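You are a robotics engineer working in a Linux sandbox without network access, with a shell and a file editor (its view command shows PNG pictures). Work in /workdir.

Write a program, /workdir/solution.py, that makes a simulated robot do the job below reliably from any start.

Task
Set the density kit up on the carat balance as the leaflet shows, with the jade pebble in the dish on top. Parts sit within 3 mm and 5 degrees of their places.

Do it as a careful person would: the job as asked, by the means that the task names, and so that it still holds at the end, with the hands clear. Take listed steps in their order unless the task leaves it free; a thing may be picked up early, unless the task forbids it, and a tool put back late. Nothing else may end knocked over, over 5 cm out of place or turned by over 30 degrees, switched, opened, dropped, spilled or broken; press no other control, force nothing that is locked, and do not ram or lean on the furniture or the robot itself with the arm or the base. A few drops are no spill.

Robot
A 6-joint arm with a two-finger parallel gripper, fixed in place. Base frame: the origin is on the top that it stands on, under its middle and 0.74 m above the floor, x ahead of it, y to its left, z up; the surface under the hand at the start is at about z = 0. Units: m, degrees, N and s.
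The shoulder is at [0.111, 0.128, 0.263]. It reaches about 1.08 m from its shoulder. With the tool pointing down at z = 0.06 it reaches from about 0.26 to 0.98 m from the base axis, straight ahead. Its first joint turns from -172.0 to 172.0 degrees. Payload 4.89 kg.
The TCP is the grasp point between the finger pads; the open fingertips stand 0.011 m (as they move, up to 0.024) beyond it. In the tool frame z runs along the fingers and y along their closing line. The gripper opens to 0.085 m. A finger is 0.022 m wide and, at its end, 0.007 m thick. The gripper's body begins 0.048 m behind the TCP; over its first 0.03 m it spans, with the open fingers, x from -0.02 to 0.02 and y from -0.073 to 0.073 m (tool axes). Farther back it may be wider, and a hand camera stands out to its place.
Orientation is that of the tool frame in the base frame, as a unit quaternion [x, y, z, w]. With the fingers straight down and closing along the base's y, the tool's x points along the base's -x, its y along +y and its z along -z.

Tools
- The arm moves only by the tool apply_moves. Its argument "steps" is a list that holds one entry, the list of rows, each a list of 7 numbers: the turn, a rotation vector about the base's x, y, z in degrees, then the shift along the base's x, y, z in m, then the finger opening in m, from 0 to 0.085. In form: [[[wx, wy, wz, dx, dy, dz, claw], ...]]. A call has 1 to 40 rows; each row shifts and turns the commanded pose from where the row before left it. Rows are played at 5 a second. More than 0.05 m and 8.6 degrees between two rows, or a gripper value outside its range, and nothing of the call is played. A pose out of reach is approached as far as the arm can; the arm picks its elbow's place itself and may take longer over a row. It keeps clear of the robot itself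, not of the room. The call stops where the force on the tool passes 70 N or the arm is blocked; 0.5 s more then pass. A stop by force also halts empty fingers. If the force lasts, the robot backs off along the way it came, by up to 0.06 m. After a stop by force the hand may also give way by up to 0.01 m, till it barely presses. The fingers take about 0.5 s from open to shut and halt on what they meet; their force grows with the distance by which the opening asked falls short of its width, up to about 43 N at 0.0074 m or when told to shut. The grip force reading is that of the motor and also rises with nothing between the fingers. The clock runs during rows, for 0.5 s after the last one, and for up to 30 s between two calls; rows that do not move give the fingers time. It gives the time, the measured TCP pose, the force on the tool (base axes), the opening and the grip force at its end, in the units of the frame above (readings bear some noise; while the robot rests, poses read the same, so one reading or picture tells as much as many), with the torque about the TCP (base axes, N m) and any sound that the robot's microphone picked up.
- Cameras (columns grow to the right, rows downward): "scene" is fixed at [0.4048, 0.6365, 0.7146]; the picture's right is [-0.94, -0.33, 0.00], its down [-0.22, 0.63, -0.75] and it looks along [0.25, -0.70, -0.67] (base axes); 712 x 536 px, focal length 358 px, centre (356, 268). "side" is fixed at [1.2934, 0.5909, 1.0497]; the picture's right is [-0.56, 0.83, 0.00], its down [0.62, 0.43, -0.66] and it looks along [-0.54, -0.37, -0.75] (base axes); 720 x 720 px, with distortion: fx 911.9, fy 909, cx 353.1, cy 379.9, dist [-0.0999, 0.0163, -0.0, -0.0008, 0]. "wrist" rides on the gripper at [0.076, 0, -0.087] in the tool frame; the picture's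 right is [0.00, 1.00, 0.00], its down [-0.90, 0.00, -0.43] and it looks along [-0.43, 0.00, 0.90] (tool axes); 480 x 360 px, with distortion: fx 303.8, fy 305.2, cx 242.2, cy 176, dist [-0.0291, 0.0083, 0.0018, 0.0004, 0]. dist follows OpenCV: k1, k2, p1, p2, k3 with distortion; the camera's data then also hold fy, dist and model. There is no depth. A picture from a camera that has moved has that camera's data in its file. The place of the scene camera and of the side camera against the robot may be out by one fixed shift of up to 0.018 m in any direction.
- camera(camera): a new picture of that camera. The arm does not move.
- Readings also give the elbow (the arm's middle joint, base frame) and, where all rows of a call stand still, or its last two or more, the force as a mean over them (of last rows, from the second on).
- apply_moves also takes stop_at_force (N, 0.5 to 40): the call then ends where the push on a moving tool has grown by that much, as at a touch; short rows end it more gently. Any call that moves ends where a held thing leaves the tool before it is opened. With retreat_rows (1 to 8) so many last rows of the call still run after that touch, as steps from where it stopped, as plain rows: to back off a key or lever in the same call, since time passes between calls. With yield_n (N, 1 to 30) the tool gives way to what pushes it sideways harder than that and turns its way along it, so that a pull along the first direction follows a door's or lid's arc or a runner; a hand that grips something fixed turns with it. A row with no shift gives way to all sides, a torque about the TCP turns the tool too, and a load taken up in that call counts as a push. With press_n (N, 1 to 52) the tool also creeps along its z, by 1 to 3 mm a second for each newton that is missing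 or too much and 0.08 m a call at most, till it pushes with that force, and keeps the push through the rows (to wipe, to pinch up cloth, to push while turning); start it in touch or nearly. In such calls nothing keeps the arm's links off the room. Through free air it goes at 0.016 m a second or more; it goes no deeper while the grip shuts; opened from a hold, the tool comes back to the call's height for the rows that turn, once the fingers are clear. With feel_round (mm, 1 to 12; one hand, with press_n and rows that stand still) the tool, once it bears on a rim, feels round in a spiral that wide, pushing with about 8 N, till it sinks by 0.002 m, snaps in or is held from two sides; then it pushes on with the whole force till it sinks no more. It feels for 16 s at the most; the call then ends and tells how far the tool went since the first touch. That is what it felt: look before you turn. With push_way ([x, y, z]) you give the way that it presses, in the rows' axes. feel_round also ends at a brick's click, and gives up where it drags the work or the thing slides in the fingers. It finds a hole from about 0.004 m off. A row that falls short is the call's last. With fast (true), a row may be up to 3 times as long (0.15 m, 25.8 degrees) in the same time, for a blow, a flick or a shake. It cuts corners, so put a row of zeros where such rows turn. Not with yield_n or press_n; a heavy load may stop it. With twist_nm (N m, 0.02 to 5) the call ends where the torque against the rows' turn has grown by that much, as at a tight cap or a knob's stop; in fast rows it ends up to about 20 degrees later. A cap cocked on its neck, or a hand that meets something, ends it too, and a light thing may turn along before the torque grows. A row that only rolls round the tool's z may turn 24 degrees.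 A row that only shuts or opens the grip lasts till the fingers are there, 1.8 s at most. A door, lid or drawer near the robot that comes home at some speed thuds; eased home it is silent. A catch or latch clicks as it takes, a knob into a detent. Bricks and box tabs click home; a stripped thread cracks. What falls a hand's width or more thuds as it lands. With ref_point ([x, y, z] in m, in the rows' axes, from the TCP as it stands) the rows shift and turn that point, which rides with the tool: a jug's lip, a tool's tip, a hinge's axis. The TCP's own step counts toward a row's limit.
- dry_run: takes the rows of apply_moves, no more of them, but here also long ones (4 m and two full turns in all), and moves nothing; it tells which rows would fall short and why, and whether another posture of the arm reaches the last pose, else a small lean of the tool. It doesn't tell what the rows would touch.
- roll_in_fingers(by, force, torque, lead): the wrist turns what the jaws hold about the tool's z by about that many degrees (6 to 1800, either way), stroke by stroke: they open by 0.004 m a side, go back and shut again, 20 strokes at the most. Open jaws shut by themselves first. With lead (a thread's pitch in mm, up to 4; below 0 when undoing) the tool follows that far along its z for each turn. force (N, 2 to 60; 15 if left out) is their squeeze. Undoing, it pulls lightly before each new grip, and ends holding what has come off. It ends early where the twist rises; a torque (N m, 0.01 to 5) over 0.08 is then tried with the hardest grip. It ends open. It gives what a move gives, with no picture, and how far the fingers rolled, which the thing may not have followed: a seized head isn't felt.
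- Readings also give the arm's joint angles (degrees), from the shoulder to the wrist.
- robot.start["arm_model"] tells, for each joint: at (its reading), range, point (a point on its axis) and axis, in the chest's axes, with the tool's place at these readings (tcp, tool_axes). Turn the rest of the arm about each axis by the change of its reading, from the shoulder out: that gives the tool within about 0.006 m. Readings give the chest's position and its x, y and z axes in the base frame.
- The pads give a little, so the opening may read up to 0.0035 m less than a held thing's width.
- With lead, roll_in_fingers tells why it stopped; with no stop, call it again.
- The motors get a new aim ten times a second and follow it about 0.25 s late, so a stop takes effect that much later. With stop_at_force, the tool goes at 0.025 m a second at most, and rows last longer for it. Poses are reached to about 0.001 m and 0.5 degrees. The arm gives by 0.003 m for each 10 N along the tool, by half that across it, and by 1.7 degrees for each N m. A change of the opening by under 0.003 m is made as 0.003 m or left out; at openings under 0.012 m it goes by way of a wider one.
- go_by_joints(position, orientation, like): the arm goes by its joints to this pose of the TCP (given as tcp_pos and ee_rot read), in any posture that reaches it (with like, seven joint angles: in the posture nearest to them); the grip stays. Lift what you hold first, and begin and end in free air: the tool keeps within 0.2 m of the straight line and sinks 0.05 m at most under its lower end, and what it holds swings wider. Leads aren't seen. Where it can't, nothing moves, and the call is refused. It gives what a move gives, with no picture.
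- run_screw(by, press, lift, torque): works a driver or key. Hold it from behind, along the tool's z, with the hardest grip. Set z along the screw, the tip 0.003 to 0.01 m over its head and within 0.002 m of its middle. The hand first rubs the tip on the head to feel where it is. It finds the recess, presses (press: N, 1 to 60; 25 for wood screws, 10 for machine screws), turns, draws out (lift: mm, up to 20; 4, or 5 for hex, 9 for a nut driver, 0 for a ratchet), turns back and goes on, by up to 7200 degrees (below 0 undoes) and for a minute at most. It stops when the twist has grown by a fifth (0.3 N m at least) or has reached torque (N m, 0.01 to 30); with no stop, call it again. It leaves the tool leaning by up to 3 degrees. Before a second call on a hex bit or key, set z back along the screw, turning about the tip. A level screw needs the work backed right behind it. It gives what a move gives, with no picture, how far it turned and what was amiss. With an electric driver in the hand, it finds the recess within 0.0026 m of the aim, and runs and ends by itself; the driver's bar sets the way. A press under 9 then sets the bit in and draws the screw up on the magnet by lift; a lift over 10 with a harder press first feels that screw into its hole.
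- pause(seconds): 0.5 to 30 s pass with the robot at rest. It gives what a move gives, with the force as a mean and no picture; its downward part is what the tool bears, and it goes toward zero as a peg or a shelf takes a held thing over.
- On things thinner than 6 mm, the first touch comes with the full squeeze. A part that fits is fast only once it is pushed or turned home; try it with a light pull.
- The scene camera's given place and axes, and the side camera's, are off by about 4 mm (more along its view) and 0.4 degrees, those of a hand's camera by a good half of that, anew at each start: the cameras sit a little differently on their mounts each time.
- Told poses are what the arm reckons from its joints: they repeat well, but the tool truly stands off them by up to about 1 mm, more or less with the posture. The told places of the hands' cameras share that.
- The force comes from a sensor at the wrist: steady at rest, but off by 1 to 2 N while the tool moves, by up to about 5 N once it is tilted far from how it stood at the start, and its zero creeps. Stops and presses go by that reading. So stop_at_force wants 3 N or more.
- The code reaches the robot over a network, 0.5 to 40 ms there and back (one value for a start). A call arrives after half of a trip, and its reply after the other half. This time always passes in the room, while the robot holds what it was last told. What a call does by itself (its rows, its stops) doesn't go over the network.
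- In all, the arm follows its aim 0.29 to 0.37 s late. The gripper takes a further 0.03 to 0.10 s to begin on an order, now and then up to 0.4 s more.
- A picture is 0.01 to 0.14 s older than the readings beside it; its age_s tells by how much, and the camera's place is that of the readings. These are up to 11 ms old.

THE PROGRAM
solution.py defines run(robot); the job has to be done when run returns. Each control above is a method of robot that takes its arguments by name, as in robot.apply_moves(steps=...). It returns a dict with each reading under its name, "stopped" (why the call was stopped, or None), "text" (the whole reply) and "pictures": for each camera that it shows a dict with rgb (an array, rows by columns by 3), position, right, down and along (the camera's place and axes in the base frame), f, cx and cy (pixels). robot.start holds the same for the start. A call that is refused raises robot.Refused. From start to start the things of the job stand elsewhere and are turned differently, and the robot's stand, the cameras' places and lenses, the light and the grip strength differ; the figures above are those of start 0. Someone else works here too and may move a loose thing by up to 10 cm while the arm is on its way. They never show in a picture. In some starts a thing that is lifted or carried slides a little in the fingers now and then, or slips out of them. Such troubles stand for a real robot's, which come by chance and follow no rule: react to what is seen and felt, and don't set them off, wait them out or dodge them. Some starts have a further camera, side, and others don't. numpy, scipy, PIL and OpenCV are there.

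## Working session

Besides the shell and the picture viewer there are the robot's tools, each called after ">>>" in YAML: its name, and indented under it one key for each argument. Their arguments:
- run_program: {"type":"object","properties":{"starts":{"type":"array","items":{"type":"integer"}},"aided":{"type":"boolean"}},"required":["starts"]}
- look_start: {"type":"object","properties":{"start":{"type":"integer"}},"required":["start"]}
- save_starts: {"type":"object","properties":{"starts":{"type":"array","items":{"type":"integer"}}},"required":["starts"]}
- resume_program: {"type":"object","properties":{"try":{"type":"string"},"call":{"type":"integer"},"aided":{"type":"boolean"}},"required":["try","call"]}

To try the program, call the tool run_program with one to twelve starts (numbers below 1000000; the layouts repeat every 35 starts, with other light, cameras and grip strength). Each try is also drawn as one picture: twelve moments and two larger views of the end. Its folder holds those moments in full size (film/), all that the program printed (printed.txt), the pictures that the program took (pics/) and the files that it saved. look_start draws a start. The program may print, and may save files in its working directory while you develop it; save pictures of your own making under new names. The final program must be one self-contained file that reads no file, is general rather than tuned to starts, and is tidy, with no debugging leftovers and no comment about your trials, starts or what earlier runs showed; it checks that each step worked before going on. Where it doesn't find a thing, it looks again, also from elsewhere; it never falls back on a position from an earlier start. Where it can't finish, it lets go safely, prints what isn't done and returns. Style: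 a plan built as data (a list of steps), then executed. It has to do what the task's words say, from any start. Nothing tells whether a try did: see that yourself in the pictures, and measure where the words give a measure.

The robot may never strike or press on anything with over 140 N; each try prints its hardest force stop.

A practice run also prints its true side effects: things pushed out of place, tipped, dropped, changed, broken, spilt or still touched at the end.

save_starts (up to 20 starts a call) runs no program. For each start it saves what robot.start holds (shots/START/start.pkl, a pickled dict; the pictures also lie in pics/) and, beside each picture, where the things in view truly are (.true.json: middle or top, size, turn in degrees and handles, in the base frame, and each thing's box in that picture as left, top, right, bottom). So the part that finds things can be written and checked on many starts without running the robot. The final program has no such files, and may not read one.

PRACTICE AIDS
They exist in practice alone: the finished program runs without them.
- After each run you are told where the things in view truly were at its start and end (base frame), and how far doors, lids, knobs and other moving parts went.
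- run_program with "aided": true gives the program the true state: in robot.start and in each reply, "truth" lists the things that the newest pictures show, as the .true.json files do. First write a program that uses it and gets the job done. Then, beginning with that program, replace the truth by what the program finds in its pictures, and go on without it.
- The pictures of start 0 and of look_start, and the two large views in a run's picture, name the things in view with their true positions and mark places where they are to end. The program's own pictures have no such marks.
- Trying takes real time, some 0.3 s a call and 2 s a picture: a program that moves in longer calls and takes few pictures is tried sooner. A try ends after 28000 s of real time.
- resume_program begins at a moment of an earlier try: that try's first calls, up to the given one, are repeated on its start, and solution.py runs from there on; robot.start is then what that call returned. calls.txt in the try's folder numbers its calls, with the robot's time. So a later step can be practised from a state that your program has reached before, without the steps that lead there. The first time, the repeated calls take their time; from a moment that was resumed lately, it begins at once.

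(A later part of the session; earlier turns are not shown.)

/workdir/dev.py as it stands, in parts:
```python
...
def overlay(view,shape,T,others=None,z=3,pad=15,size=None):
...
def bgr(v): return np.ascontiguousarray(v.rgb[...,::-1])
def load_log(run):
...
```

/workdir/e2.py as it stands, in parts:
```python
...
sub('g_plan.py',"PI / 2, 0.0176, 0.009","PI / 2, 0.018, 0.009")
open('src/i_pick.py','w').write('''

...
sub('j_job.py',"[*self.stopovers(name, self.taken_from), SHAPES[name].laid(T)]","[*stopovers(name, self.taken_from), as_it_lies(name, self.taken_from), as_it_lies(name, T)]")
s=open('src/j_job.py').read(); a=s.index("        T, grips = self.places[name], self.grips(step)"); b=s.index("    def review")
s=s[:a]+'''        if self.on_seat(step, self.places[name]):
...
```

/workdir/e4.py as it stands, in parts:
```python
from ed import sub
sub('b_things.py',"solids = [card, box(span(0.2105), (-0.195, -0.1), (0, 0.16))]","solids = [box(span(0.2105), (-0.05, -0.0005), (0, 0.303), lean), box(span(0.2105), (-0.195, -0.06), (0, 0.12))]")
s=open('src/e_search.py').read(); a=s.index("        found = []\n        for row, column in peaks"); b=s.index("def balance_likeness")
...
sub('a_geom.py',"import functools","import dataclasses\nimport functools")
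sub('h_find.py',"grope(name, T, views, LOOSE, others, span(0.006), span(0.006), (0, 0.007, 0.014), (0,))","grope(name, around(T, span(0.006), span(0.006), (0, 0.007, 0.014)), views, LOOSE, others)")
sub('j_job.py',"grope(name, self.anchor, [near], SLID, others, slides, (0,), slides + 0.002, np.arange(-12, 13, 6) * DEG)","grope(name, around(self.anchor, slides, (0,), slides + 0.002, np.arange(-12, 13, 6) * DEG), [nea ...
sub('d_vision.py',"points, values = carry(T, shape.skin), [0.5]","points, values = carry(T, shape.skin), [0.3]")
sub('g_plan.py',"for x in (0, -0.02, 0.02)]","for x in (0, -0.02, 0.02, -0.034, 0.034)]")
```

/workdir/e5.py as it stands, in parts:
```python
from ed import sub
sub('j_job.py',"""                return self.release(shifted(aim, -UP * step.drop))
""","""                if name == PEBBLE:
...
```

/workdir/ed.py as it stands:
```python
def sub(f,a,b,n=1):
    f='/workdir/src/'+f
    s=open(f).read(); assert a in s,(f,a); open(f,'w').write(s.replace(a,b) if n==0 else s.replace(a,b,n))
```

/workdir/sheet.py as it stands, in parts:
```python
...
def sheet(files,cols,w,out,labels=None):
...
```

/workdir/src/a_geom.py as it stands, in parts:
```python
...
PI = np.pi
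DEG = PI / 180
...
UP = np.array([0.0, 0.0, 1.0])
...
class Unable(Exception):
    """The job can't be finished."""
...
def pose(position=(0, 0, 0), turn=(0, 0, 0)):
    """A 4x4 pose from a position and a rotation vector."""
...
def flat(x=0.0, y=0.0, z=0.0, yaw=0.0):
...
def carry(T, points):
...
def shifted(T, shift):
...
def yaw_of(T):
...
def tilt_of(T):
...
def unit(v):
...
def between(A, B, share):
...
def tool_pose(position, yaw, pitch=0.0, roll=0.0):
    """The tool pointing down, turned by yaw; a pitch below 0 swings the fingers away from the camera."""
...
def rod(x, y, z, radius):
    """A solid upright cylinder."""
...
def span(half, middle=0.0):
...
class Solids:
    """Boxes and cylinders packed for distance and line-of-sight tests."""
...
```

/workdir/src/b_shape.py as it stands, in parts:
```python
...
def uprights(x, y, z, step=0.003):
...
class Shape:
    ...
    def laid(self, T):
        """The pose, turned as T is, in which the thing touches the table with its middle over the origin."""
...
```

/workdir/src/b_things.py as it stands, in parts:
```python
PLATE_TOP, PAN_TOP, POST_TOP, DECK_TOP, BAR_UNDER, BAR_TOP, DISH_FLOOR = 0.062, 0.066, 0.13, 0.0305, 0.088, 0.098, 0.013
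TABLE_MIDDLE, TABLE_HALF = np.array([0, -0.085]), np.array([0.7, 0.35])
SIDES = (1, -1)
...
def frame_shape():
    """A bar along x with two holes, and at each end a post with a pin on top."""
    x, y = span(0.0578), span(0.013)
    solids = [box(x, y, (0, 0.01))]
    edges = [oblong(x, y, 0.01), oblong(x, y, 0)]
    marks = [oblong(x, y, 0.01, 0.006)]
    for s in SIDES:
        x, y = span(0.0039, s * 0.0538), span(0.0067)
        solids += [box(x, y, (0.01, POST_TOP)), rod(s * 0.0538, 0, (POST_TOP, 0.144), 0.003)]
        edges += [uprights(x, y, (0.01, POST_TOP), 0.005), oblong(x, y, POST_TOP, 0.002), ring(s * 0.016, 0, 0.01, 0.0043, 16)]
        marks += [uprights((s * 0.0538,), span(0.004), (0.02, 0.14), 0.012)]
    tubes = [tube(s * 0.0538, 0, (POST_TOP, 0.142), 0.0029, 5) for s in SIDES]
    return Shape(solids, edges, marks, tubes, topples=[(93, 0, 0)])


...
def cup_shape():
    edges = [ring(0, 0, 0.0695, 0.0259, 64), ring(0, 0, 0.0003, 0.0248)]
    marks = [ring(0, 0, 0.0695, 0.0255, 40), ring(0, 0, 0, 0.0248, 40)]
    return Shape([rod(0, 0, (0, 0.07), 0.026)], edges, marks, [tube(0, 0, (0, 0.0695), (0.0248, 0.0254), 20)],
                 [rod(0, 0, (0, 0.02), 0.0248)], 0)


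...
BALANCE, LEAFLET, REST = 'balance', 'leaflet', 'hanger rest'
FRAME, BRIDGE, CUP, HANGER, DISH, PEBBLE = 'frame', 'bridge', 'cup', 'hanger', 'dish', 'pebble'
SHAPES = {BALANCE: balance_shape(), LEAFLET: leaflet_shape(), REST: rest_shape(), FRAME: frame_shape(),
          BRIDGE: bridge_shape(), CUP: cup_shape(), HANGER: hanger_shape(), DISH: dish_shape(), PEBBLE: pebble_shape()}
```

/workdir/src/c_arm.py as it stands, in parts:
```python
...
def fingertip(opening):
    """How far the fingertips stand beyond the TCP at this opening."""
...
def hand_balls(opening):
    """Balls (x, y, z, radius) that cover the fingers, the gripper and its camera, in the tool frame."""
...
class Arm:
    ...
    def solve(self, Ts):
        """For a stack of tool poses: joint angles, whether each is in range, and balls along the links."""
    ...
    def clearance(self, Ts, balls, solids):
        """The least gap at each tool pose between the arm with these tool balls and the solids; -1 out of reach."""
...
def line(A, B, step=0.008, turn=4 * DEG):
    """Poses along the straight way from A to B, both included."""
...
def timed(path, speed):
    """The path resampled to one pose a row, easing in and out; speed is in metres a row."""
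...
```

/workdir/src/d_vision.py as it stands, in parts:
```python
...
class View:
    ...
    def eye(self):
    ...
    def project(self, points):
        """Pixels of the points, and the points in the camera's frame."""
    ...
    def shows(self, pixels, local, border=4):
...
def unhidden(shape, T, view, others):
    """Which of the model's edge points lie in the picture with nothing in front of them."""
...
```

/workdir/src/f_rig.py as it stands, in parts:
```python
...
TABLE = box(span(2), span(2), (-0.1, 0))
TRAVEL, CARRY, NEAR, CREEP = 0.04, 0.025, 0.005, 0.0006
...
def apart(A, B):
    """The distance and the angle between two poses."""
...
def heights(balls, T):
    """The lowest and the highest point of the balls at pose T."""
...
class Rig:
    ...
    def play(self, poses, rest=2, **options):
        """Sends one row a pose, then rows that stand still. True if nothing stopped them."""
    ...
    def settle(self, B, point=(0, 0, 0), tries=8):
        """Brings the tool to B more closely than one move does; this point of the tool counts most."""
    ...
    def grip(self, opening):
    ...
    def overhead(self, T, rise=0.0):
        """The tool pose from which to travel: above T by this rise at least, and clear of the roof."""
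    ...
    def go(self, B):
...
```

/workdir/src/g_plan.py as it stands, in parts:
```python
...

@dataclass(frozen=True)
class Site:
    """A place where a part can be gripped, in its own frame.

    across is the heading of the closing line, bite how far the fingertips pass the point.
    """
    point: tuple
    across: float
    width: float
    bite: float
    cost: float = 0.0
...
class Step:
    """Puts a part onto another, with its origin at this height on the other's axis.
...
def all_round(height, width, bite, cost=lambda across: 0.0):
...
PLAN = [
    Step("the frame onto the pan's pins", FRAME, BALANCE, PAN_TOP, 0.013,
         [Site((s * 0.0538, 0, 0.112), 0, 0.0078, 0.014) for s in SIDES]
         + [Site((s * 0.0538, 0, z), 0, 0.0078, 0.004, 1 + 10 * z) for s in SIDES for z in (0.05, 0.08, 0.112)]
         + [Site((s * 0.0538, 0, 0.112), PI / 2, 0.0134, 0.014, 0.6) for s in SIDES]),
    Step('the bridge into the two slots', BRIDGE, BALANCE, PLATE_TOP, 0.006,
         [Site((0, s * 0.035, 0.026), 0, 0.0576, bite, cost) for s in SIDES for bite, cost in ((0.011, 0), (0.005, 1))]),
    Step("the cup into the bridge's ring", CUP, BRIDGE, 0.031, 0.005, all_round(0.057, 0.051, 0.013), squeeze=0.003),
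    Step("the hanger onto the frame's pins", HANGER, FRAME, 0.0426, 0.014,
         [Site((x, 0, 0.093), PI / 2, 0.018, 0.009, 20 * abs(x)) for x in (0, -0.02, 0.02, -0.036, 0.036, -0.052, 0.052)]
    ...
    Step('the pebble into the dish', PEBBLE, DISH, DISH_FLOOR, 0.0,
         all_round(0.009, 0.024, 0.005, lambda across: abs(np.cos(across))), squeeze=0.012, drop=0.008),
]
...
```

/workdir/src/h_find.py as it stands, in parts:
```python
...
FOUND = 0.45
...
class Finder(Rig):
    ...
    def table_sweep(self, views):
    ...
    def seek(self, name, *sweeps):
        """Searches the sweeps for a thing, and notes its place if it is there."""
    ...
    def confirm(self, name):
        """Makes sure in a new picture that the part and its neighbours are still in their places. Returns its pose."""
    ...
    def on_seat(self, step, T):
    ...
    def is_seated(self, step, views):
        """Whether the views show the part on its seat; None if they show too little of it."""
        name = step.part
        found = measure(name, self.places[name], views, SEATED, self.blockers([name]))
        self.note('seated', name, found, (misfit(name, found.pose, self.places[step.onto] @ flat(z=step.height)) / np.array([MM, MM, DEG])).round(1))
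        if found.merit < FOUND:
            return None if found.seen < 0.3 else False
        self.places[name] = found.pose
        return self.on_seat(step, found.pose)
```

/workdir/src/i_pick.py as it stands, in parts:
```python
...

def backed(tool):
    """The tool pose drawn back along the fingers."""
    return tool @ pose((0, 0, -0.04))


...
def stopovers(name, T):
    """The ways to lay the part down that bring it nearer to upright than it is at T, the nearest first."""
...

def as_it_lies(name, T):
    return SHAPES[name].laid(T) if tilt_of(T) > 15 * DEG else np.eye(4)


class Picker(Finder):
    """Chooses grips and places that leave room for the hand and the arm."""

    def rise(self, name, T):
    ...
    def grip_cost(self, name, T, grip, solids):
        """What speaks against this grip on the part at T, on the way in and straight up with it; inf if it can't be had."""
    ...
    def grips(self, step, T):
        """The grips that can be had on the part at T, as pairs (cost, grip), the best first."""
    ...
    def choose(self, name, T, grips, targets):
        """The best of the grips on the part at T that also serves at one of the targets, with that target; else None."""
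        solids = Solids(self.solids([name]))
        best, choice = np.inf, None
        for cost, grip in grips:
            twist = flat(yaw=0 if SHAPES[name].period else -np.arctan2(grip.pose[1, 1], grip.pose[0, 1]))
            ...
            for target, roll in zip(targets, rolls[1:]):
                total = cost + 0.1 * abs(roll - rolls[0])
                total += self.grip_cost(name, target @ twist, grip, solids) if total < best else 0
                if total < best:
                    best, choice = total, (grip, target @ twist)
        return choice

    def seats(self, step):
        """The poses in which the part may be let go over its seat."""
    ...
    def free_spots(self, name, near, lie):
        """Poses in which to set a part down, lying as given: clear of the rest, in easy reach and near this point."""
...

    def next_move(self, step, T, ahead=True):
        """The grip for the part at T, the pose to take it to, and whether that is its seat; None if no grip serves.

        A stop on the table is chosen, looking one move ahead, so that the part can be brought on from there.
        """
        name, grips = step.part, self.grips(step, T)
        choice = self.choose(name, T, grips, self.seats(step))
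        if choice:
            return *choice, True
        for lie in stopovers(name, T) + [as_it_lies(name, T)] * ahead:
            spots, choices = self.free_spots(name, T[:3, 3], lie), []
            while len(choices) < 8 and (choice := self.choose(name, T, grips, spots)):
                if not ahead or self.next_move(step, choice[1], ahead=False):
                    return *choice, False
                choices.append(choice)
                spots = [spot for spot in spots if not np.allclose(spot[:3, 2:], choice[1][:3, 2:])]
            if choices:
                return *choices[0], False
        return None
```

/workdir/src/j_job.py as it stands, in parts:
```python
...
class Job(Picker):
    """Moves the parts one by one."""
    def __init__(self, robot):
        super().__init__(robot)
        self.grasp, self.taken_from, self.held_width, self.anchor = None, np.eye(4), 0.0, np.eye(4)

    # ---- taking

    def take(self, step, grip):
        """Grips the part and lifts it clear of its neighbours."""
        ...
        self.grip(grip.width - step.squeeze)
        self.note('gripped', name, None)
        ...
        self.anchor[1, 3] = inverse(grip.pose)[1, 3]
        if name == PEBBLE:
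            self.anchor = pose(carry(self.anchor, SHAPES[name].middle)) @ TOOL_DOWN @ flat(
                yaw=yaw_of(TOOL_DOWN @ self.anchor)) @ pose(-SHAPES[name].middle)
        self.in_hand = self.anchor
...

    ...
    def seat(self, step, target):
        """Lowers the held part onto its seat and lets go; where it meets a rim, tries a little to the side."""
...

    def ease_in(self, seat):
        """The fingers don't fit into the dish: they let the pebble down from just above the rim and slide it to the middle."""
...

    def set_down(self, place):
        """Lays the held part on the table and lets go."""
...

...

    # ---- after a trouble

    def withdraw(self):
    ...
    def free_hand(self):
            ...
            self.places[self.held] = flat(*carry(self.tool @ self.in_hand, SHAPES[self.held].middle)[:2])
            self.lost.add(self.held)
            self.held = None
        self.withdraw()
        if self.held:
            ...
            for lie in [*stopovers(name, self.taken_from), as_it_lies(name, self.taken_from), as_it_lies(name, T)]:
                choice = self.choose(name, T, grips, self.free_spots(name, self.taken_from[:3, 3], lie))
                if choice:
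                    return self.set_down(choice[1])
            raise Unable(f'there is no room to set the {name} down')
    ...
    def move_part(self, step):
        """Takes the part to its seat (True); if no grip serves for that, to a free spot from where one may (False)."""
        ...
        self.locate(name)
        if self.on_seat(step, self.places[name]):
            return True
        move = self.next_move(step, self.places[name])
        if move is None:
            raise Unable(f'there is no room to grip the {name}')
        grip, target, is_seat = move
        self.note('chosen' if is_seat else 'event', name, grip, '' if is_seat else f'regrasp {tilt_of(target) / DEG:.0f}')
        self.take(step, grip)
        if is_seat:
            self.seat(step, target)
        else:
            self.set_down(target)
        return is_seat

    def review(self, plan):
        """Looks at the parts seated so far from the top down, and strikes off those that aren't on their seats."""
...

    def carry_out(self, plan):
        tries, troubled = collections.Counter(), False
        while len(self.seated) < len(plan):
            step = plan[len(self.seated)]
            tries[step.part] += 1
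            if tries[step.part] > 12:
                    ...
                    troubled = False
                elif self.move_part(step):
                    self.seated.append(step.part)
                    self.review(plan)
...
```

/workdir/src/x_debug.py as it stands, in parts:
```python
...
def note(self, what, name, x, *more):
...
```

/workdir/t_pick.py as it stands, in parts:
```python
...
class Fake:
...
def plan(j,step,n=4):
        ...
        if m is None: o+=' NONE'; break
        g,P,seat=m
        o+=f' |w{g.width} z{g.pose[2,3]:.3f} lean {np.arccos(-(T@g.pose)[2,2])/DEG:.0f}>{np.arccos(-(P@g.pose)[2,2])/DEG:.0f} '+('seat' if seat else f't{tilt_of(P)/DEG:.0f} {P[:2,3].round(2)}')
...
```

```bash
cd /workdir && grep -H "slipped\|event.*slid" runs/*/notes.txt | cut -c1-120; for s in 47 38; do echo == $s; n=$(grep "gripped" runs/021_start$s/notes.txt | tail -1 | sed 's/.*|\([0-9]*\)\].*/\1/'); awk -v n=$n '$1>=n-1 && $1<n+14' runs/021_start$s/moves.txt | cut -c1-150; grep -A12 "gripped" runs/021_start$s/notes.txt | tail -13 | cut -c1-140; done; head -3 runs/021_start47/calls.txt
```

```text
runs/014_start0/notes.txt:[17|44] event frame slipped [ 0.714 -0.043  0.119]
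runs/014_start0/notes.txt:[39|106] event bridge slid
runs/014_start0/notes.txt:[62|180] event hanger slid
runs/014_start0/notes.txt:[63|182] event hanger slid
runs/014_start0/notes.txt:[77|229] event dish slid
runs/014_start1/notes.txt:[18|44] event frame slid
runs/014_start1/notes.txt:[29|80] event bridge slid
runs/014_start1/notes.txt:[53|154] event hanger slid
runs/014_start13/notes.txt:[30|81] event bridge slid
runs/014_start13/notes.txt:[31|83] event bridge slid
runs/014_start13/notes.txt:[65|183] event hanger slid
runs/014_start13/notes.txt:[66|185] event hanger slid
runs/014_start13/notes.txt:[73|216] event hanger slipped [0.846 0.036 0.065]
runs/014_start13/notes.txt:[87|254] event hanger slid
runs/014_start13/notes.txt:[96|288] event hanger slid
runs/014_start13/notes.txt:[97|290] event hanger slid
runs/014_start13/notes.txt:[111|332] event hanger slid
runs/014_start13/notes.txt:[128|382] event hanger slid
runs/014_start13/notes.txt:[145|432] event hanger slid
runs/014_start13/notes.txt:[146|434] event hanger slid
runs/014_start13/notes.txt:[147|436] event hanger slid
runs/014_start13/notes.txt:[149|441] event hanger slid
runs/014_start2/notes.txt:[16|42] event frame slipped [ 0.691 -0.011  0.135]
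runs/014_start2/notes.txt:[39|103] event bridge slid
runs/014_start2/notes.txt:[50|136] event cup slid
runs/014_start2/notes.txt:[51|138] event cup slid
runs/014_start2/notes.txt:[65|176] event hanger slid
runs/015_start13/notes.txt:[31|82] event bridge slid
runs/015_start13/notes.txt:[56|158] event hanger slid
runs/015_start13/notes.txt:[57|160] event hanger slid
runs/015_start13/notes.txt:[71|216] event hanger slid
runs/015_start13/notes.txt:[73|220] event hanger slid
runs/021_start38/notes.txt:[17|46] event frame slipped [ 0.717 -0.11   0.121]
runs/021_start46/notes.txt:[30|83] event bridge slid
runs/021_start47/notes.txt:[52|143] event cup slipped [0.677 0.012 0.235]
runs/021_start52/notes.txt:[18|45] event frame slid
runs/021_start52/notes.txt:[35|93] event bridge slid
runs/021_start52/notes.txt:[60|165] event hanger slid
runs/021_start54/notes.txt:[33|91] event bridge slid
runs/021_start54/notes.txt:[66|193] event dish slid
== 47
137 n4 d[-0.3  0.3 -0. ] r[-0.3 -0.7  0. ] c0.0770 -> [956.5  91.7  65.9] w0.0771 F[-0.7, -0.1, 0.5] None
138 n5 d[0. 0. 0.] r[0. 0. 0.] c0.0480 -> [956.4  91.7  66.1] w0.0512 F[-0.3, 0.0, 0.9] None
139 n11 d[ 0.  0. 15.] r[0. 0. 0.] c0.0480 -> [956.   91.7  80.7] w0.0512 F[-0.1, -0.6, 0.3] None
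140 n15 d[  0.4   0.  119.5] r[0. 0. 0.] c0.0480 -> [956.2  91.6 200.3] w0.0512 F[0.3, -0.6, -0.1] None
142 n25 d[-406.1 -105.2   96.4] r[ -0.7   0.8 -15. ] c0.0480 -> [677.8  12.9 299.9] w0.0472 F[0.0, -0.3, 0.7] stopped in row 17: the held thing left t
143 n4 d[0. 0. 0.] r[0. 0. 0.] c0.0480 -> [677.8  12.9 299.9] w0.0472 F[0.3, -0.1, 0.7] None
144 n5 d[0. 0. 0.] r[0. 0. 0.] c0.0850 -> [677.8  12.9 299.8] w0.0851 F[0.2, -0.2, 0.8] None
145 n10 d[-130.4  -27.7 -109.9] r[ 0.5 -0.5 -5.6] c0.0850 -> [547.3 -14.8 189.9] w0.0851 F[0.2, -0.8, 0.8] None
147 n23 d[ 3.8 -0.1 -0. ] r[ -0.2   0.3 119.9] c0.0850 -> [550.9 -14.9 190.1] w0.0851 F[0.5, -0.8, 1.5] None
149 n13 d[ 0.3  2.1 -0.2] r[ 0.2  0.1 60.1] c0.0850 -> [550.7 -13.  189.9] w0.0851 F[0.1, -0.7, 0.5] None
151 n9 d[ 73.4  -5.9 101.9] r[0.1 0.1 0.1] c0.0850 -> [624.9 -19.1 292. ] w0.0851 F[-0.3, -0.3, 0.1] None
[51|138] gripped cup w0.0512 claw0.0480 f17.3 F[-0.3, 0.0, 0.9]
[52|141] in hand cup s0.82 n0.7 c1.0 d[-0.2  0.  -0. ] r[ 0.  -0.1 -0. ]
[52|142] trouble cup 
[52|143] event cup slipped [0.677 0.012 0.235]
[55|150] seated bridge s0.66 n1.9 c0.9 [548.8 -14.6  63. ] y180.0 t1.2 [1.  0.5 1.2]
[59|158] seek cup s0.32 n4.2 c1.0 [618.6 105.4  62.4] y-0.5 t0.1
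[65|170] seek cup s0.33 n2.5 c1.0 [ 553.7 -120.3   62.6] y0.1 t0.0
[71|182] seek cup s0.51 n2.8 c1.0 [1073.2 -318.8    0. ] y-0.6 t0.0
[72|184] locate cup s0.34 n1.2 c1.0 d[  2.4 -10.5   0. ] r[ 0.  -0.   0.1]
[76|192] seek cup s0.38 n4.6 c1.0 [1071.3 -383.7    0. ] y-0.3 t0.0
[82|204] seek cup s0.36 n1.7 c1.0 [615.5  13.7  73.5] y-0.2 t3.5
[88|216] seek cup s0.52 n0.9 c1.0 [1070.1 -308.9   10.4] y1.0 t7.4
[94|228] seek cup s0.44 n1.7 c1.0 [1076.1 -338.7    5. ] y0.6 t5.1
== 38
40 n4 d[0.5 0.2 0.1] r[ 0.  -0.2  0.4] c0.0338 -> [ 730.9 -139.1  122.6] w0.034 F[0.9, 0.0, 0.4] None
41 n5 d[0. 0. 0.] r[0. 0. 0.] c0.0000 -> [ 731.2 -139.   122.2] w0.008 F[1.0, 0.2, 0.1] None
42 n11 d[ 0.  0. 15.] r[0. 0. 0.] c0.0000 -> [ 730.5 -138.8  136.5] w0.008 F[0.6, 0.3, -1.6] None
43 n15 d[  0.7  -0.2 121. ] r[-0.   0.3 -0. ] c0.0000 -> [ 731.  -138.   257.5] w0.008 F[0.7, 0.1, -1.8] None
45 n14 d[-183.4   72.3  -36.6] r[ 0.  -0.1 -3. ] c0.0000 -> [ 663.8 -112.2  244.2] w0.0 F[0.7, -0.1, 0.1] stopped in row 5: the held thing left th
46 n4 d[0. 0. 0.] r[0. 0. 0.] c0.0000 -> [ 663.9 -112.3  244. ] w0.0 F[1.0, 0.0, 0.0] None
47 n5 d[0. 0. 0.] r[0. 0. 0.] c0.0850 -> [ 663.9 -112.3  244. ] w0.0853 F[1.2, 0.1, 0.0] None
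48 n8 d[54.4 60.6 52.5] r[-0.  -0.3 -1.9] c0.0850 -> [717.8 -51.9 296.3] w0.0853 F[0.2, 0.0, 0.1] None
50 n20 d[-51.8 -86.6   0.2] r[  0.1   0.3 119.6] c0.0850 -> [ 666.8 -138.2  296.4] w0.0853 F[0.8, 0.5, 0.1] None
52 n17 d[112.1 -81.2 -24.1] r[16.2 -4.3 89.9] c0.0850 -> [ 778.2 -218.9  272.2] w0.0853 F[0.4, 0.5, -0.1] None
54 n10 d[-62.2  50.2  24.3] r[-14.6  -4.1 -30. ] c0.0850 -> [ 716.2 -169.3  296.4] w0.0853 F[0.5, -0.2, 0.0] None
[16|41] gripped frame w0.008 claw0.0000 f38.2 F[1.0, 0.2, 0.1]
[17|44] in hand frame s0.77 n0.5 c1.0 d[-0.1 -0.   0. ] r[ 0.1 -0.  -0.2]
[17|45] trouble frame 
[17|46] event frame slipped [ 0.717 -0.11   0.121]
[21|55] seek frame s0.36 n2.3 c1.0 [696.2 -27.4  64.5] y-89.9 t89.1
[27|67] seek frame s0.36 n1.9 c1.0 [507.4 -96.8  74.9] y90.1 t92.8
[33|79] seek frame s0.32 n3.3 c1.0 [507.2 -96.8  74.7] y90.2 t92.9
[39|91] seek frame s0.37 n7.0 c1.0 [ 903.1 -126.    -0.7] y3.3 t0.1
1 4.8 s apply_moves
2 7.5 s apply_moves
3 7.5 s camera
```

```bash
cd /workdir && grep -H "gone" runs/*/notes.txt | cut -c1-100 | head -30; python - <<'E'
from dev import *
V,d=load_log('021_start47')
def crop(v,p,h=0.06,size=300):
    px,loc=v.project(np.array([p])); 
    if not v.shows(px,loc,30)[0]: return None
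    r=h*v.focal[0]/loc[0,2]; M=np.array([[size/2/r,0,size/2-px[0,0]*size/2/r],[0,size/2/r,size/2-px[0,1]*size/2/r]])
    return cv2.warpAffine(bgr(v),M,(size,size),flags=cv2.INTER_CUBIC)
ims=[]
for i in range(56,len(V)):
    c=crop(V[i],(0.846,-0.02,0.026))
    if c is not None and np.linalg.norm(V[i].eye-(0.846,-0.02,0.026))<0.5: cv2.putText(c,str(i),(4,18),0,.6,(255,255,255),2); ims.append(c)
ims=ims[:10]
T=V[50].places['cup']
for i in range(0,52):
    c=crop(V[i],carry(T,(0,0,.035)))
    if c is not None and (i>45 or i in(3,4,5,6,7,8)): cv2.putText(c,str(i),(4,18),0,.6,(255,255,255),2); ims.append(c)
ims=ims[:15]
while len(ims)%5: ims.append(ims[0]*0)
cv2.imwrite('v/a.png',np.vstack([np.hstack(ims[i:i+5]) for i in range(0,len(ims),5)]))
E
```

```text
(no output)
```

View /workdir/v/a.png

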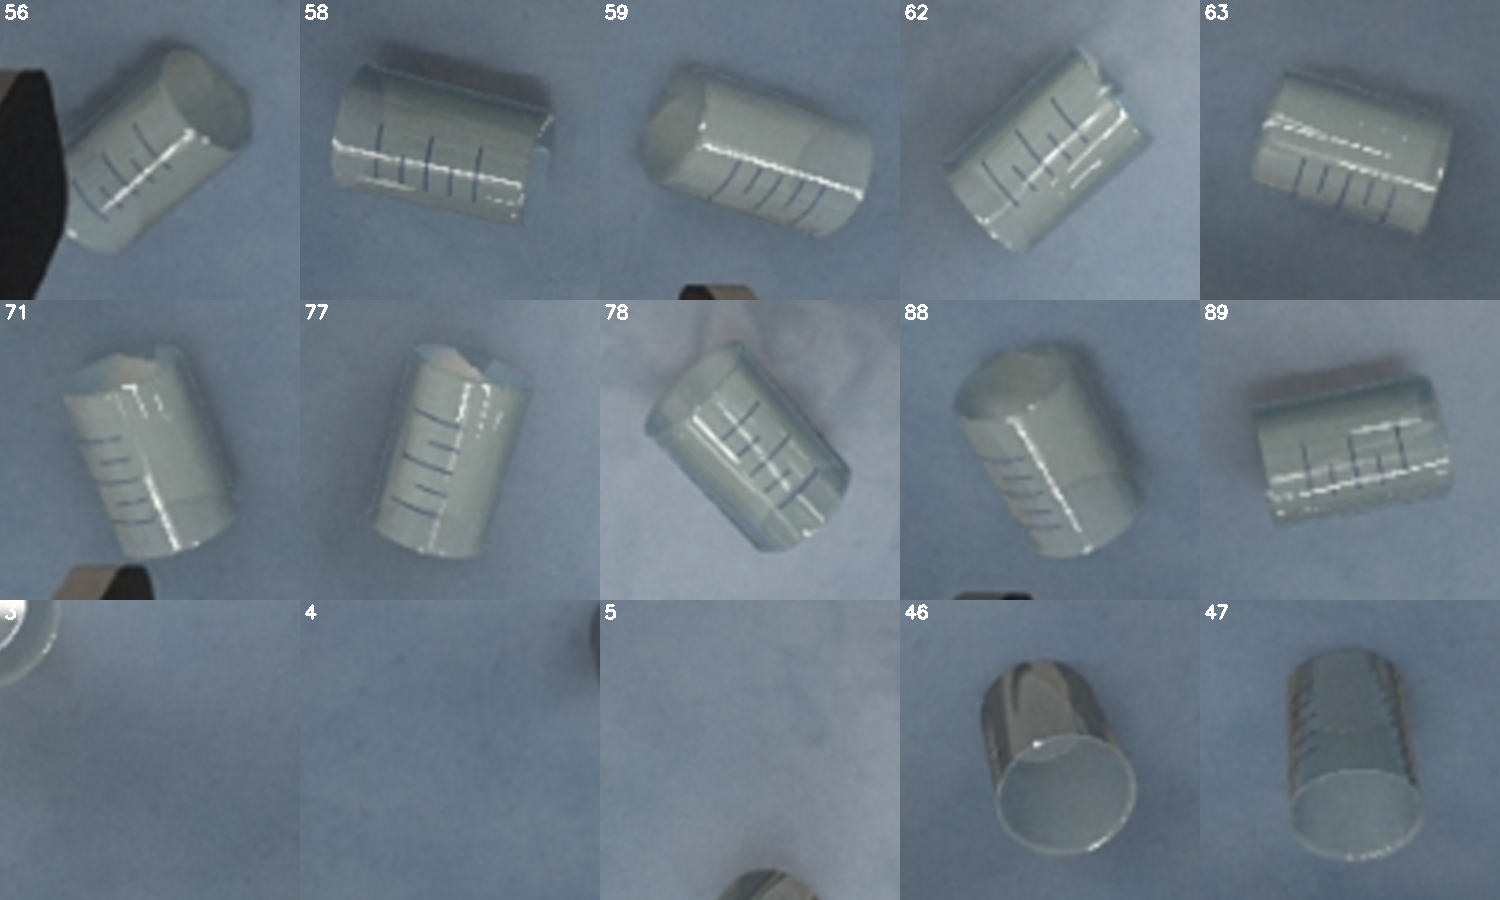

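```bash
cd /workdir && cp -r src old/src_c && python - <<'E'
from ed import sub
sub('b_things.py',"tubes, topples=[(93, 0, 0)])","tubes, topples=[(93, 0, 0), (0, 90, 0)])")
sub('b_things.py',"""                 [rod(0, 0, (0, 0.02), 0.0248)], 0)""","""                 [rod(0, 0, (0, 0.02), 0.0248)], 0, undersides=[uprights(span(0.0254), (0,), (0, 0.07), 0.002)],
                 topples=[(89.5, 0, 0)])""")
sub('g_plan.py',"""         + [Site((s * 0.0538, 0, 0.112), PI / 2, 0.0134, 0.014, 0.6) for s in SIDES]),""",
"""         + [Site((s * 0.0538, 0, 0.112), PI / 2, 0.0134, 0.014, 0.6) for s in SIDES]
         + [Site((s * 0.0538, 0, z), PI / 2, 0.0134, 0.008, 1 + 10 * z) for s in SIDES for z in (0.05, 0.08)]),""")
sub('g_plan.py',"""    Step("the cup into the bridge's ring", CUP, BRIDGE, 0.031, 0.005, all_round(0.057, 0.051, 0.013), squeeze=0.003),""",
"""    Step("the cup into the bridge's ring", CUP, BRIDGE, 0.031, 0.005,
         all_round(0.057, 0.051, 0.013) + all_round(0.018, 0.05, 0.011, lambda across: 1.0), squeeze=0.003),""")
sub('h_find.py',"""        if found.merit < FOUND:
            return None if found.seen < 0.3 else False""","""        if dataclasses.replace(found, tinted=1.0).merit < FOUND:
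            return None if found.seen < 0.3 else False""")
E
cat > t_lie.py <<'E'
from t_pick import *
for run,name,k,rng in [('021_start47',CUP,2,[(56,60),(60,66),(66,72)]),('021_start38',FRAME,0,[(18,22),(22,28),(28,34)])]:
    V,d=load_log(run); j=Job(Fake(int(run[9:])%35)); j.places=dict(V[rng[0][0]].places); j.bench=j.places[BALANCE]; j.seated=[s.part for s in PLAN[:k]]
    j.note=lambda w,n,f:print(w,n,f'{f.merit:.2f} s{f.support:.2f} n{f.seen:.1f}',carry(f.pose,SHAPES[n].middle).round(3),f.pose[:3,2].round(2),f'{time.time()-t0:.0f}s')
    for a,b in rng:
        t0=time.time(); j.seek(name,j.table_sweep(V[a:b]))
    plan(j,PLAN[k])
    if name==CUP:
        j.places[CUP]=flat(.8,.05)@SHAPES[CUP].laid(pose(turn=(PI,0,0))); plan(j,PLAN[k])
E
python t_lie.py
```

```text
seek cup 0.46 s0.50 n3.8 [ 0.846 -0.019  0.023] [-0.95  0.31 -0.03] 2s
seek cup 0.50 s0.54 n3.7 [ 0.848 -0.02   0.023] [-0.95  0.3  -0.05] 2s
seek cup 0.49 s0.53 n3.7 [ 0.846 -0.02   0.026] [-0.96  0.28 -0.06] 2s
cup tilt 94 |w0.051 z0.056 lean 1>1 t94 [ 0.88 -0.03] |w0.051 z0.056 lean 1>1 t94 [ 0.88 -0.03] |w0.051 z0.056 lean 1>1 t94 [ 0.88 -0.03] |w0.051 z0.056 lean 1>1 t94 [ 0.88 -0.03] 12.8s
cup tilt 180 |w0.05 z0.011 lean 45>46 t90 [0.74 0.01] |w0.051 z0.063 lean 45>44 seat 41.3s
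seek frame 0.62 s0.71 n2.6 [ 0.903 -0.118  0.058] [1.   0.04 0.  ] 3s
seek frame 0.58 s0.67 n2.4 [ 0.904 -0.118  0.057] [1.   0.04 0.  ] 3s
seek frame 0.64 s0.74 n2.3 [ 0.904 -0.117  0.058] [1.   0.05 0.  ] 3s
frame tilt 90 |w0.0134 z0.109 lean 15>15 t90 [ 0.75 -0.19] |w0.0134 z0.056 lean 30>60 t0 [0.96 0.09] |w0.0078 z0.123 lean 0>0 seat 11.1s
```

```bash
cd /workdir && cat > t_lie2.py <<'E'
from t_pick import *
V,d=load_log('021_start47'); j=Job(Fake(12)); j.places=dict(V[56].places); j.bench=j.places[BALANCE]; j.seated=[FRAME,BRIDGE]
j.seek(CUP,j.table_sweep(V[66:72])); T=j.places[CUP]; print(T.round(3)); st=PLAN[2]
def show(T):
    for c,g in j.grips(st,T)[:40]: print(f'{c:.1f}:z{g.pose[2,3]*1000:.0f}/a{np.arccos(-g.pose[2,2])/DEG:.0f}',end=' ')
    print()
show(T)
g,P,_=j.next_move(st,T); print(P.round(3)); show(P)
for yaw in range(0,360,45): show(flat(.85,0,0,yaw*DEG)@SHAPES[CUP].lies[1])
cv2.imwrite('v/a.png',sheet([overlay(v,SHAPES[CUP],T) for v in V[56:72] if len(unhidden(SHAPES[CUP],T,v,None))>60][:8],4,380)) if 0 else None
ims=[cv2.resize(overlay(v,SHAPES[CUP],T,z=6),(380,380)) for v in V[56:80] if len(unhidden(SHAPES[CUP],T,v,None))>100][:8]
cv2.imwrite('v/a.png',np.vstack([np.hstack(ims[:4]),np.hstack(ims[4:8])]))
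E
python t_lie2.py
```

```text
[[-0.277 -0.058 -0.959  0.879]
 [-0.961  0.03   0.276 -0.03 ]
 [ 0.013  0.998 -0.064  0.028]
 [ 0.     0.     0.     1.   ]]
0.0:z56/a94 0.4:z54/a109 0.4:z56/a94 0.8:z54/a109 1.0:z59/a79 1.0:z17/a94 1.4:z15/a109 1.4:z20/a79 1.4:z59/a79 1.4:z17/a94 1.8:z15/a109 1.8:z20/a79 
[[-0.277 -0.058 -0.959  0.884]
 [-0.961  0.03   0.276 -0.025]
 [ 0.013  0.998 -0.064  0.03 ]
 [ 0.     0.     0.     1.   ]]
0.0:z56/a94 0.4:z54/a109 0.4:z56/a94 0.5:z59/a79 0.8:z54/a109 0.9:z59/a79 1.0:z17/a94 1.4:z20/a79 1.4:z15/a109 1.4:z17/a94 1.8:z20/a79 1.8:z15/a109 
0.0:z57/a90 0.0:z57/a90 0.4:z55/a104 0.4:z55/a104 0.4:z59/a75 0.4:z59/a75 0.4:z57/a90 0.4:z57/a90 0.8:z55/a104 0.8:z55/a104 0.8:z59/a75 0.8:z59/a75 1.0:z18/a90 1.0:z18/a90 1.4:z15/a104 1.4:z15/a104 1.4:z21/a75 1.4:z21/a75 1.4:z18/a90 1.4:z18/a90 1.4:z53/a120 1.4:z53/a120 1.8:z15/a104 1.8:z15/a104 1.8:z21/a75 1.8:z21/a75 1.8:z53/a120 1.8:z53/a120 2.0:z61/a60 2.0:z61/a60 2.4:z61/a60 2.4:z61/a60 2.4:z13/a120 2.4:z23/a60 2.4:z23/a60 2.4:z13/a120 2.8:z13/a120 2.8:z23/a60 2.8:z23/a60 2.8:z13/a120 
0.0:z57/a90 0.0:z57/a90 0.4:z55/a105 0.4:z55/a105 0.4:z59/a74 0.4:z59/a74 0.4:z57/a90 0.4:z57/a90 0.8:z55/a105 0.8:z55/a105 0.8:z59/a74 0.8:z59/a74 1.0:z18/a90 1.0:z18/a90 1.4:z15/a105 1.4:z15/a105 1.4:z21/a74 1.4:z21/a74 1.4:z18/a90 1.4:z18/a90 1.8:z15/a105 1.8:z15/a105 1.8:z21/a74 1.8:z21/a74 2.8:z23/a60 2.8:z23/a60 3.2:z23/a60 3.2:z23/a60 
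0.0:z57/a90 0.4:z55/a104 0.4:z57/a90 0.5:z59/a75 0.8:z55/a104 0.9:z59/a75 1.0:z18/a90 1.4:z21/a75 1.4:z18/a90 1.4:z15/a104 1.8:z21/a75 1.8:z15/a104 
0.0:z57/a90 0.0:z57/a90 0.4:z55/a104 0.4:z55/a105 0.4:z59/a75 0.4:z59/a74 0.4:z57/a90 0.4:z57/a90 0.8:z55/a104 0.8:z55/a105 0.8:z59/a75 0.8:z59/a74 1.0:z18/a90 1.0:z18/a90 1.4:z15/a104 1.4:z15/a105 1.4:z21/a75 1.4:z21/a74 1.4:z18/a90 1.4:z18/a90 1.7:z53/a120 1.7:z53/a120 1.8:z15/a104 1.8:z15/a105 1.8:z21/a75 1.8:z21/a74 2.1:z53/a120 2.1:z53/a120 2.6:z23/a60 2.6:z23/a60 3.0:z23/a60 3.0:z23/a60 3.6:z13/a120 3.6:z13/a120 4.0:z13/a120 4.0:z13/a120 4.6:z51/a134 4.6:z51/a134 5.0:z51/a134 5.0:z51/a134 
0.0:z57/a90 0.0:z57/a90 0.4:z55/a104 0.4:z55/a104 0.4:z59/a75 0.4:z59/a75 0.4:z57/a90 0.4:z57/a90 0.8:z55/a104 0.8:z55/a104 0.8:z59/a75 0.8:z59/a75 1.0:z18/a90 1.0:z18/a90 1.4:z15/a104 1.4:z15/a104 1.4:z21/a75 1.4:z21/a75 1.4:z18/a90 1.4:z18/a90 1.4:z53/a120 1.4:z61/a60 1.4:z61/a60 1.4:z53/a120 1.8:z15/a104 1.8:z15/a104 1.8:z21/a75 1.8:z21/a75 1.8:z53/a120 1.8:z61/a60 1.8:z61/a60 1.8:z53/a120 2.4:z23/a60 2.4:z23/a60 2.7:z13/a120 2.7:z13/a120 2.8:z23/a60 2.8:z23/a60 3.1:z13/a120 3.1:z13/a120 
0.0:z57/a90 0.0:z57/a90 0.4:z55/a105 0.4:z59/a74 0.4:z59/a74 0.4:z55/a105 0.4:z57/a90 0.4:z57/a90 0.8:z55/a105 0.8:z59/a74 0.8:z59/a74 0.8:z55/a105 1.0:z18/a90 1.0:z18/a90 1.4:z15/a105 1.4:z21/a74 1.4:z21/a74 1.4:z15/a105 1.4:z18/a90 1.4:z18/a90 1.6:z53/a120 1.7:z53/a120 1.8:z15/a105 1.8:z21/a74 1.8:z21/a74 1.8:z15/a105 2.0:z53/a120 2.1:z53/a120 
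0.0:z57/a90 0.4:z55/a104 0.4:z57/a90 0.8:z55/a104 0.9:z59/a75 1.0:z18/a90 1.3:z59/a75 1.4:z21/a75 1.4:z15/a104 1.4:z18/a90 1.8:z21/a75 1.8:z15/a104 
0.0:z57/a90 0.0:z57/a90 0.4:z55/a104 0.4:z55/a105 0.4:z59/a75 0.4:z59/a74 0.4:z57/a90 0.4:z57/a90 0.8:z55/a104 0.8:z55/a105 0.8:z59/a75 0.8:z59/a74 1.0:z18/a90 1.0:z18/a90 1.4:z15/a104 1.4:z15/a105 1.4:z21/a75 1.4:z21/a74 1.4:z18/a90 1.4:z18/a90 1.5:z53/a120 1.5:z53/a120 1.8:z15/a104 1.8:z15/a105 1.8:z21/a75 1.8:z21/a74 1.9:z53/a120 1.9:z53/a120 2.6:z61/a60 2.6:z61/a60 3.0:z23/a60 3.0:z23/a60 3.0:z61/a60 3.0:z61/a60 3.4:z23/a60 3.4:z23/a60 
```

View /workdir/v/a.png

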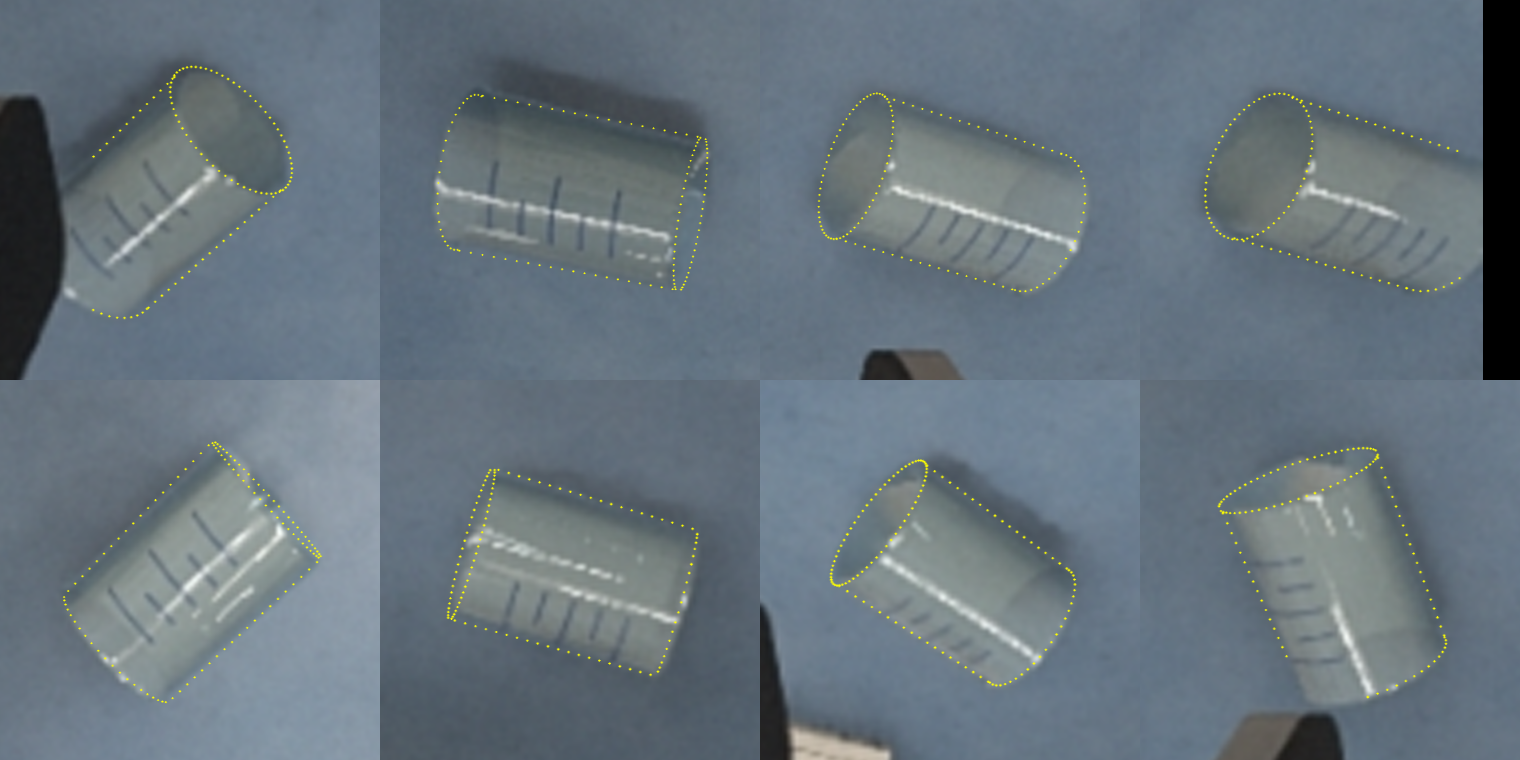

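```bash
cd /workdir && python - <<'E'
from ed import sub
sub('i_pick.py','''def as_it_lies(name, T):
    return SHAPES[name].laid(T) if tilt_of(T) > 15 * DEG else np.eye(4)
''','''def as_it_lies(name, T):
    """The way to lay the part down that is nearest to how it is at T."""
    shape = SHAPES[name]
    same = [lie for lie in shape.lies if abs(tilt_of(lie) - tilt_of(T)) < 15 * DEG
            and (not shape.period or np.abs(lie[2, :3]) @ np.abs(T[2, :3]) > np.cos(15 * DEG))]
    return same[0] if same else shape.laid(T if shape.period else pose(turn=(tilt_of(T), 0, 0)))
''')
sub('i_pick.py','''serves at one of the targets, with that target; else None."""''','''serves at one of the targets, as a move; else None."""''')
sub('i_pick.py','''        best, choice = np.inf, None
''','''        best = None
''')
sub('i_pick.py','''                total = cost + 0.1 * abs(roll - rolls[0])
                total += self.grip_cost(name, target @ twist, grip, solids) if total < best else 0
                if total < best:
                    best, choice = total, (grip, target @ twist)
        return choice
''','''                total, limit = cost + 0.1 * abs(roll - rolls[0]), best.cost if best else np.inf
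                total += self.grip_cost(name, target @ twist, grip, solids) if total < limit else 0
                if total < limit:
                    best = Move(total, grip, target @ twist)
        return best
''')
s=open('src/i_pick.py').read()
i=s.index('    def next_move(')
s=s[:i]+'''    def next_move(self, step, T, ahead=True):
        """The move for the part at T: to its seat, else to a stop on the table; None if no grip serves.

        A stop is chosen, looking one move ahead, so that the part can be brought on from there.
        """
        name, grips = step.part, self.grips(step, T)
        move = self.choose(name, T, grips, self.seats(step))
        if move:
            return dataclasses.replace(move, to_seat=True)
        for lie in stopovers(name, T) + [as_it_lies(name, T)] * ahead:
            spots, moves = self.free_spots(name, T[:3, 3], lie), []
            alike = np.s_[:3, 3 if abs(lie[2, 2]) > 0.99 else 2]
            while len(moves) < (12 if ahead else 1) and (move := self.choose(name, T, grips, spots)):
                onward = self.next_move(step, move.target, ahead=False) if ahead else None
                moves.append(dataclasses.replace(move, cost=move.cost + (onward.cost if onward else 20)))
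                if onward and onward.cost < 1.5:
                    break
                spots = [spot for spot in spots if not np.allclose(spot[alike], move.target[alike], atol=0.01)]
            if moves:
                return min(moves, key=lambda move: move.cost)
        return None
'''
s=s.replace('''def backed(tool):''','''@dataclass
class Move:
    """A grip, and the pose to take the part to."""
    cost: float
    grip: Grip
    target: np.ndarray
    to_seat: bool = False


def backed(tool):''')
open('src/i_pick.py','w').write(s)

s=open('src/j_job.py').read()
i=s.index('    def ease_in('); j=s.index('    def set_down(')
s=s[:i]+s[j:]
open('src/j_job.py','w').write(s)
sub('j_job.py','''                if name == PEBBLE:
                    self.ease_in(shifted(aim, -UP * step.drop))
''','')
sub('g_plan.py','squeeze=0.012, drop=0.008','squeeze=0.012, drop=0.006')
sub('j_job.py','''                choice = self.choose(name, T, grips, self.free_spots(name, self.taken_from[:3, 3], lie))
                if choice:
                    return self.set_down(choice[1])''','''                move = self.choose(name, T, grips, self.free_spots(name, self.taken_from[:3, 3], lie))
                if move:
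                    return self.set_down(move.target)''')
sub('j_job.py','''        if self.on_seat(step, self.places[name]):
            return True
''','''        if name == CUP and name in self.fallen and abs(self.places[CUP][2, 2]) > 0.9:
            self.feel_cup()
        if self.on_seat(step, self.places[name]):
            return True
''')
sub('j_job.py','''        grip, target, is_seat = move
        self.note('chosen' if is_seat else 'event', name, grip, '' if is_seat else f'regrasp {tilt_of(target) / DEG:.0f}')
        self.take(step, grip)
        if is_seat:
            self.seat(step, target)
        else:
            self.set_down(target)
        return is_seat
''','''        self.note('chosen' if move.to_seat else 'event', name, move.grip, '' if move.to_seat else f'regrasp {tilt_of(move.target) / DEG:.0f}')
        self.take(step, move.grip)
        if move.to_seat:
            self.seat(step, move.target)
        else:
            self.set_down(move.target)
        return move.to_seat
''')
sub('j_job.py','''        move = self.next_move(step, self.places[name])
''','''        move = self.next_move(step, self.places[name], may_seat=name != CUP or name not in self.fallen)
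''')
sub('i_pick.py','def next_move(self, step, T, ahead=True):','def next_move(self, step, T, ahead=True, may_seat=True):')
sub('i_pick.py','''        move = self.choose(name, T, grips, self.seats(step))
''','''        move = may_seat and self.choose(name, T, grips, self.seats(step))
''')
sub('j_job.py','''            self.lost.add(self.held)
''','''            self.lost.add(self.held)
            self.fallen.add(self.held)
''')
sub('j_job.py','''np.eye(4), 0.0, np.eye(4)
''','''np.eye(4), 0.0, np.eye(4)
        self.fallen = set()
''')
sub('j_job.py','''    # ---- after a trouble
''','''    # ---- with an empty hand

    def reach_for(self, poses, opening, without):
        """Brings the tool, with the jaws at this opening, to 2 cm behind the one of the poses that suits the arm best."""
        solids, roll = Solids([TABLE] + self.solids([without])), self.arm.solve(self.tool[None])[0][0, 5]
        costs = []
        for T in poses:
            gap = self.arm.clearance(line(T, backed(T)) + line(backed(T), self.overhead(backed(T))), hand_balls(opening), solids).min()
            costs.append(np.inf if gap < 0.001 else 5 * (1 + T[2, 2]) + 0.1 * abs(self.arm.solve(T[None])[0][0, 5] - roll))
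        if not np.isfinite(min(costs)):
            raise Unable(f'there is no room to touch the {without}')
        T = poses[np.argmin(costs)]
        self.go(self.overhead(backed(T)))
        self.grip(opening)
        self.confirm(without)
        self.move(backed(T), CARRY)
        self.move(between(T, backed(T), 0.5), stop_at_force=5)
        return T

    def feel_cup(self):
        """The two ends of the clear cup look alike, so the shut fingers feel whether its upper end is the open one."""
        shape, T = SHAPES[CUP], self.places[CUP]
        turned = T @ pose(2 * shape.middle, (PI, 0, 0))
        upright, upside_down = (T, turned) if T[2, 2] > 0 else (turned, T)
        inside = carry(upright, (0, 0, 0.063))
        poses = [tool_pose(inside, yaw, pitch) @ pose((0, 0, -fingertip(0)))
                 for yaw in np.arange(12) * 30 * DEG for pitch in (0, 20 * DEG, -20 * DEG)]
        goal = self.reach_for(poses, 0.0, CUP)
        is_open = self.play(timed(line(self.tool, goal), 2 * CREEP), stop_at_force=4)
        self.note('event', CUP, f'felt open={is_open} {apart(self.tool, goal)[0]:.4f}')
        self.places[CUP] = upright if is_open else upside_down
        self.move(backed(goal))
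        if is_open:
            self.fallen.discard(CUP)

    def centre_pebble(self):
        """The fingers don't fit into the dish. One of them passes just above its rim and pushes the pebble to the middle."""
        dish, T, opening = self.places[DISH], self.places[PEBBLE], 0.05
        offset = (T - dish)[:3, 3] * (1, 1, 0)
        heading = np.arctan2(offset[1], offset[0])
        radius = np.hypot(*(PEBBLE_RADII * (np.cos(heading - yaw_of(T)), np.sin(heading - yaw_of(T)))))
        end = np.r_[dish[:2, 3], heights(SHAPES[DISH].balls, dish)[1] + 0.0018 + fingertip(opening)]
        end += unit(offset) * (radius - opening / 2)
        start = self.reach_for([tool_pose(end + offset + 0.005 * unit(offset), heading + s * PI / 2) for s in SIDES], opening, PEBBLE)
        self.settle(shifted(start, UP * 0.005), tries=2)
        self.move(start, 2 * CREEP, stop_at_force=3)
        self.move(shifted(start, end - start[:3, 3]), CREEP, stop_at_force=3)
        self.move(shifted(self.tool, 0.003 * unit(offset)), 2 * CREEP)
        self.move(backed(self.tool))

    # ---- after a trouble
''')
sub('b_things.py',"TABLE_MIDDLE, TABLE_HALF","PEBBLE_RADII = np.array([0.0135, 0.011])\nTABLE_MIDDLE, TABLE_HALF")
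sub('j_job.py','''        while len(self.seated) < len(plan):
            step = plan[len(self.seated)]
''','''        while troubled or len(self.seated) < len(plan) or (self.is_off_centre() and tries[PEBBLE] < 6):
            step = plan[min(len(self.seated), len(plan) - 1)]
''')
sub('j_job.py','''                elif self.move_part(step):
''','''                elif PEBBLE in self.seated:
                    self.centre_pebble()
                    self.review(plan)
                elif self.move_part(step):
''')
sub('j_job.py','''    def carry_out(self, plan):''','''    def is_off_centre(self):
        return np.linalg.norm((self.places[PEBBLE] - self.places[DISH])[:2, 3]) > 0.0022

    def carry_out(self, plan):''')
sub('../t_pick.py','g,P,seat=m','g,P,seat=m.grip,m.target,m.to_seat')
E
python t_lie.py | grep -v ^seek; python t_pick.py
```

```text
cup tilt 94 |w0.051 z0.056 lean 1>4 t90 [0.82 0.17] |w0.051 z0.063 lean 45>45 seat 35.3s
cup tilt 180 |w0.05 z0.011 lean 45>46 t90 [0.78 0.1 ] |w0.051 z0.063 lean 45>44 seat 216.8s
frame tilt 90 |w0.0134 z0.109 lean 15>15 t90 [ 0.85 -0.22] |w0.0134 z0.120 lean 45>45 seat 17.8s
hanger tilt 94 |w0.006 z0.064 lean 15>14 t94 [0.84 0.1 ] |w0.006 z0.067 lean 0>0 t94 [ 0.86 -0.07] |w0.006 z0.067 lean 0>0 t94 [0.84 0.1 ] |w0.006 z0.067 lean 0>0 t94 [ 0.86 -0.07] 125.2s
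Still running in the background as job /tmp/bash_jobs.1000/27c30b188812 (pid 5897).
```

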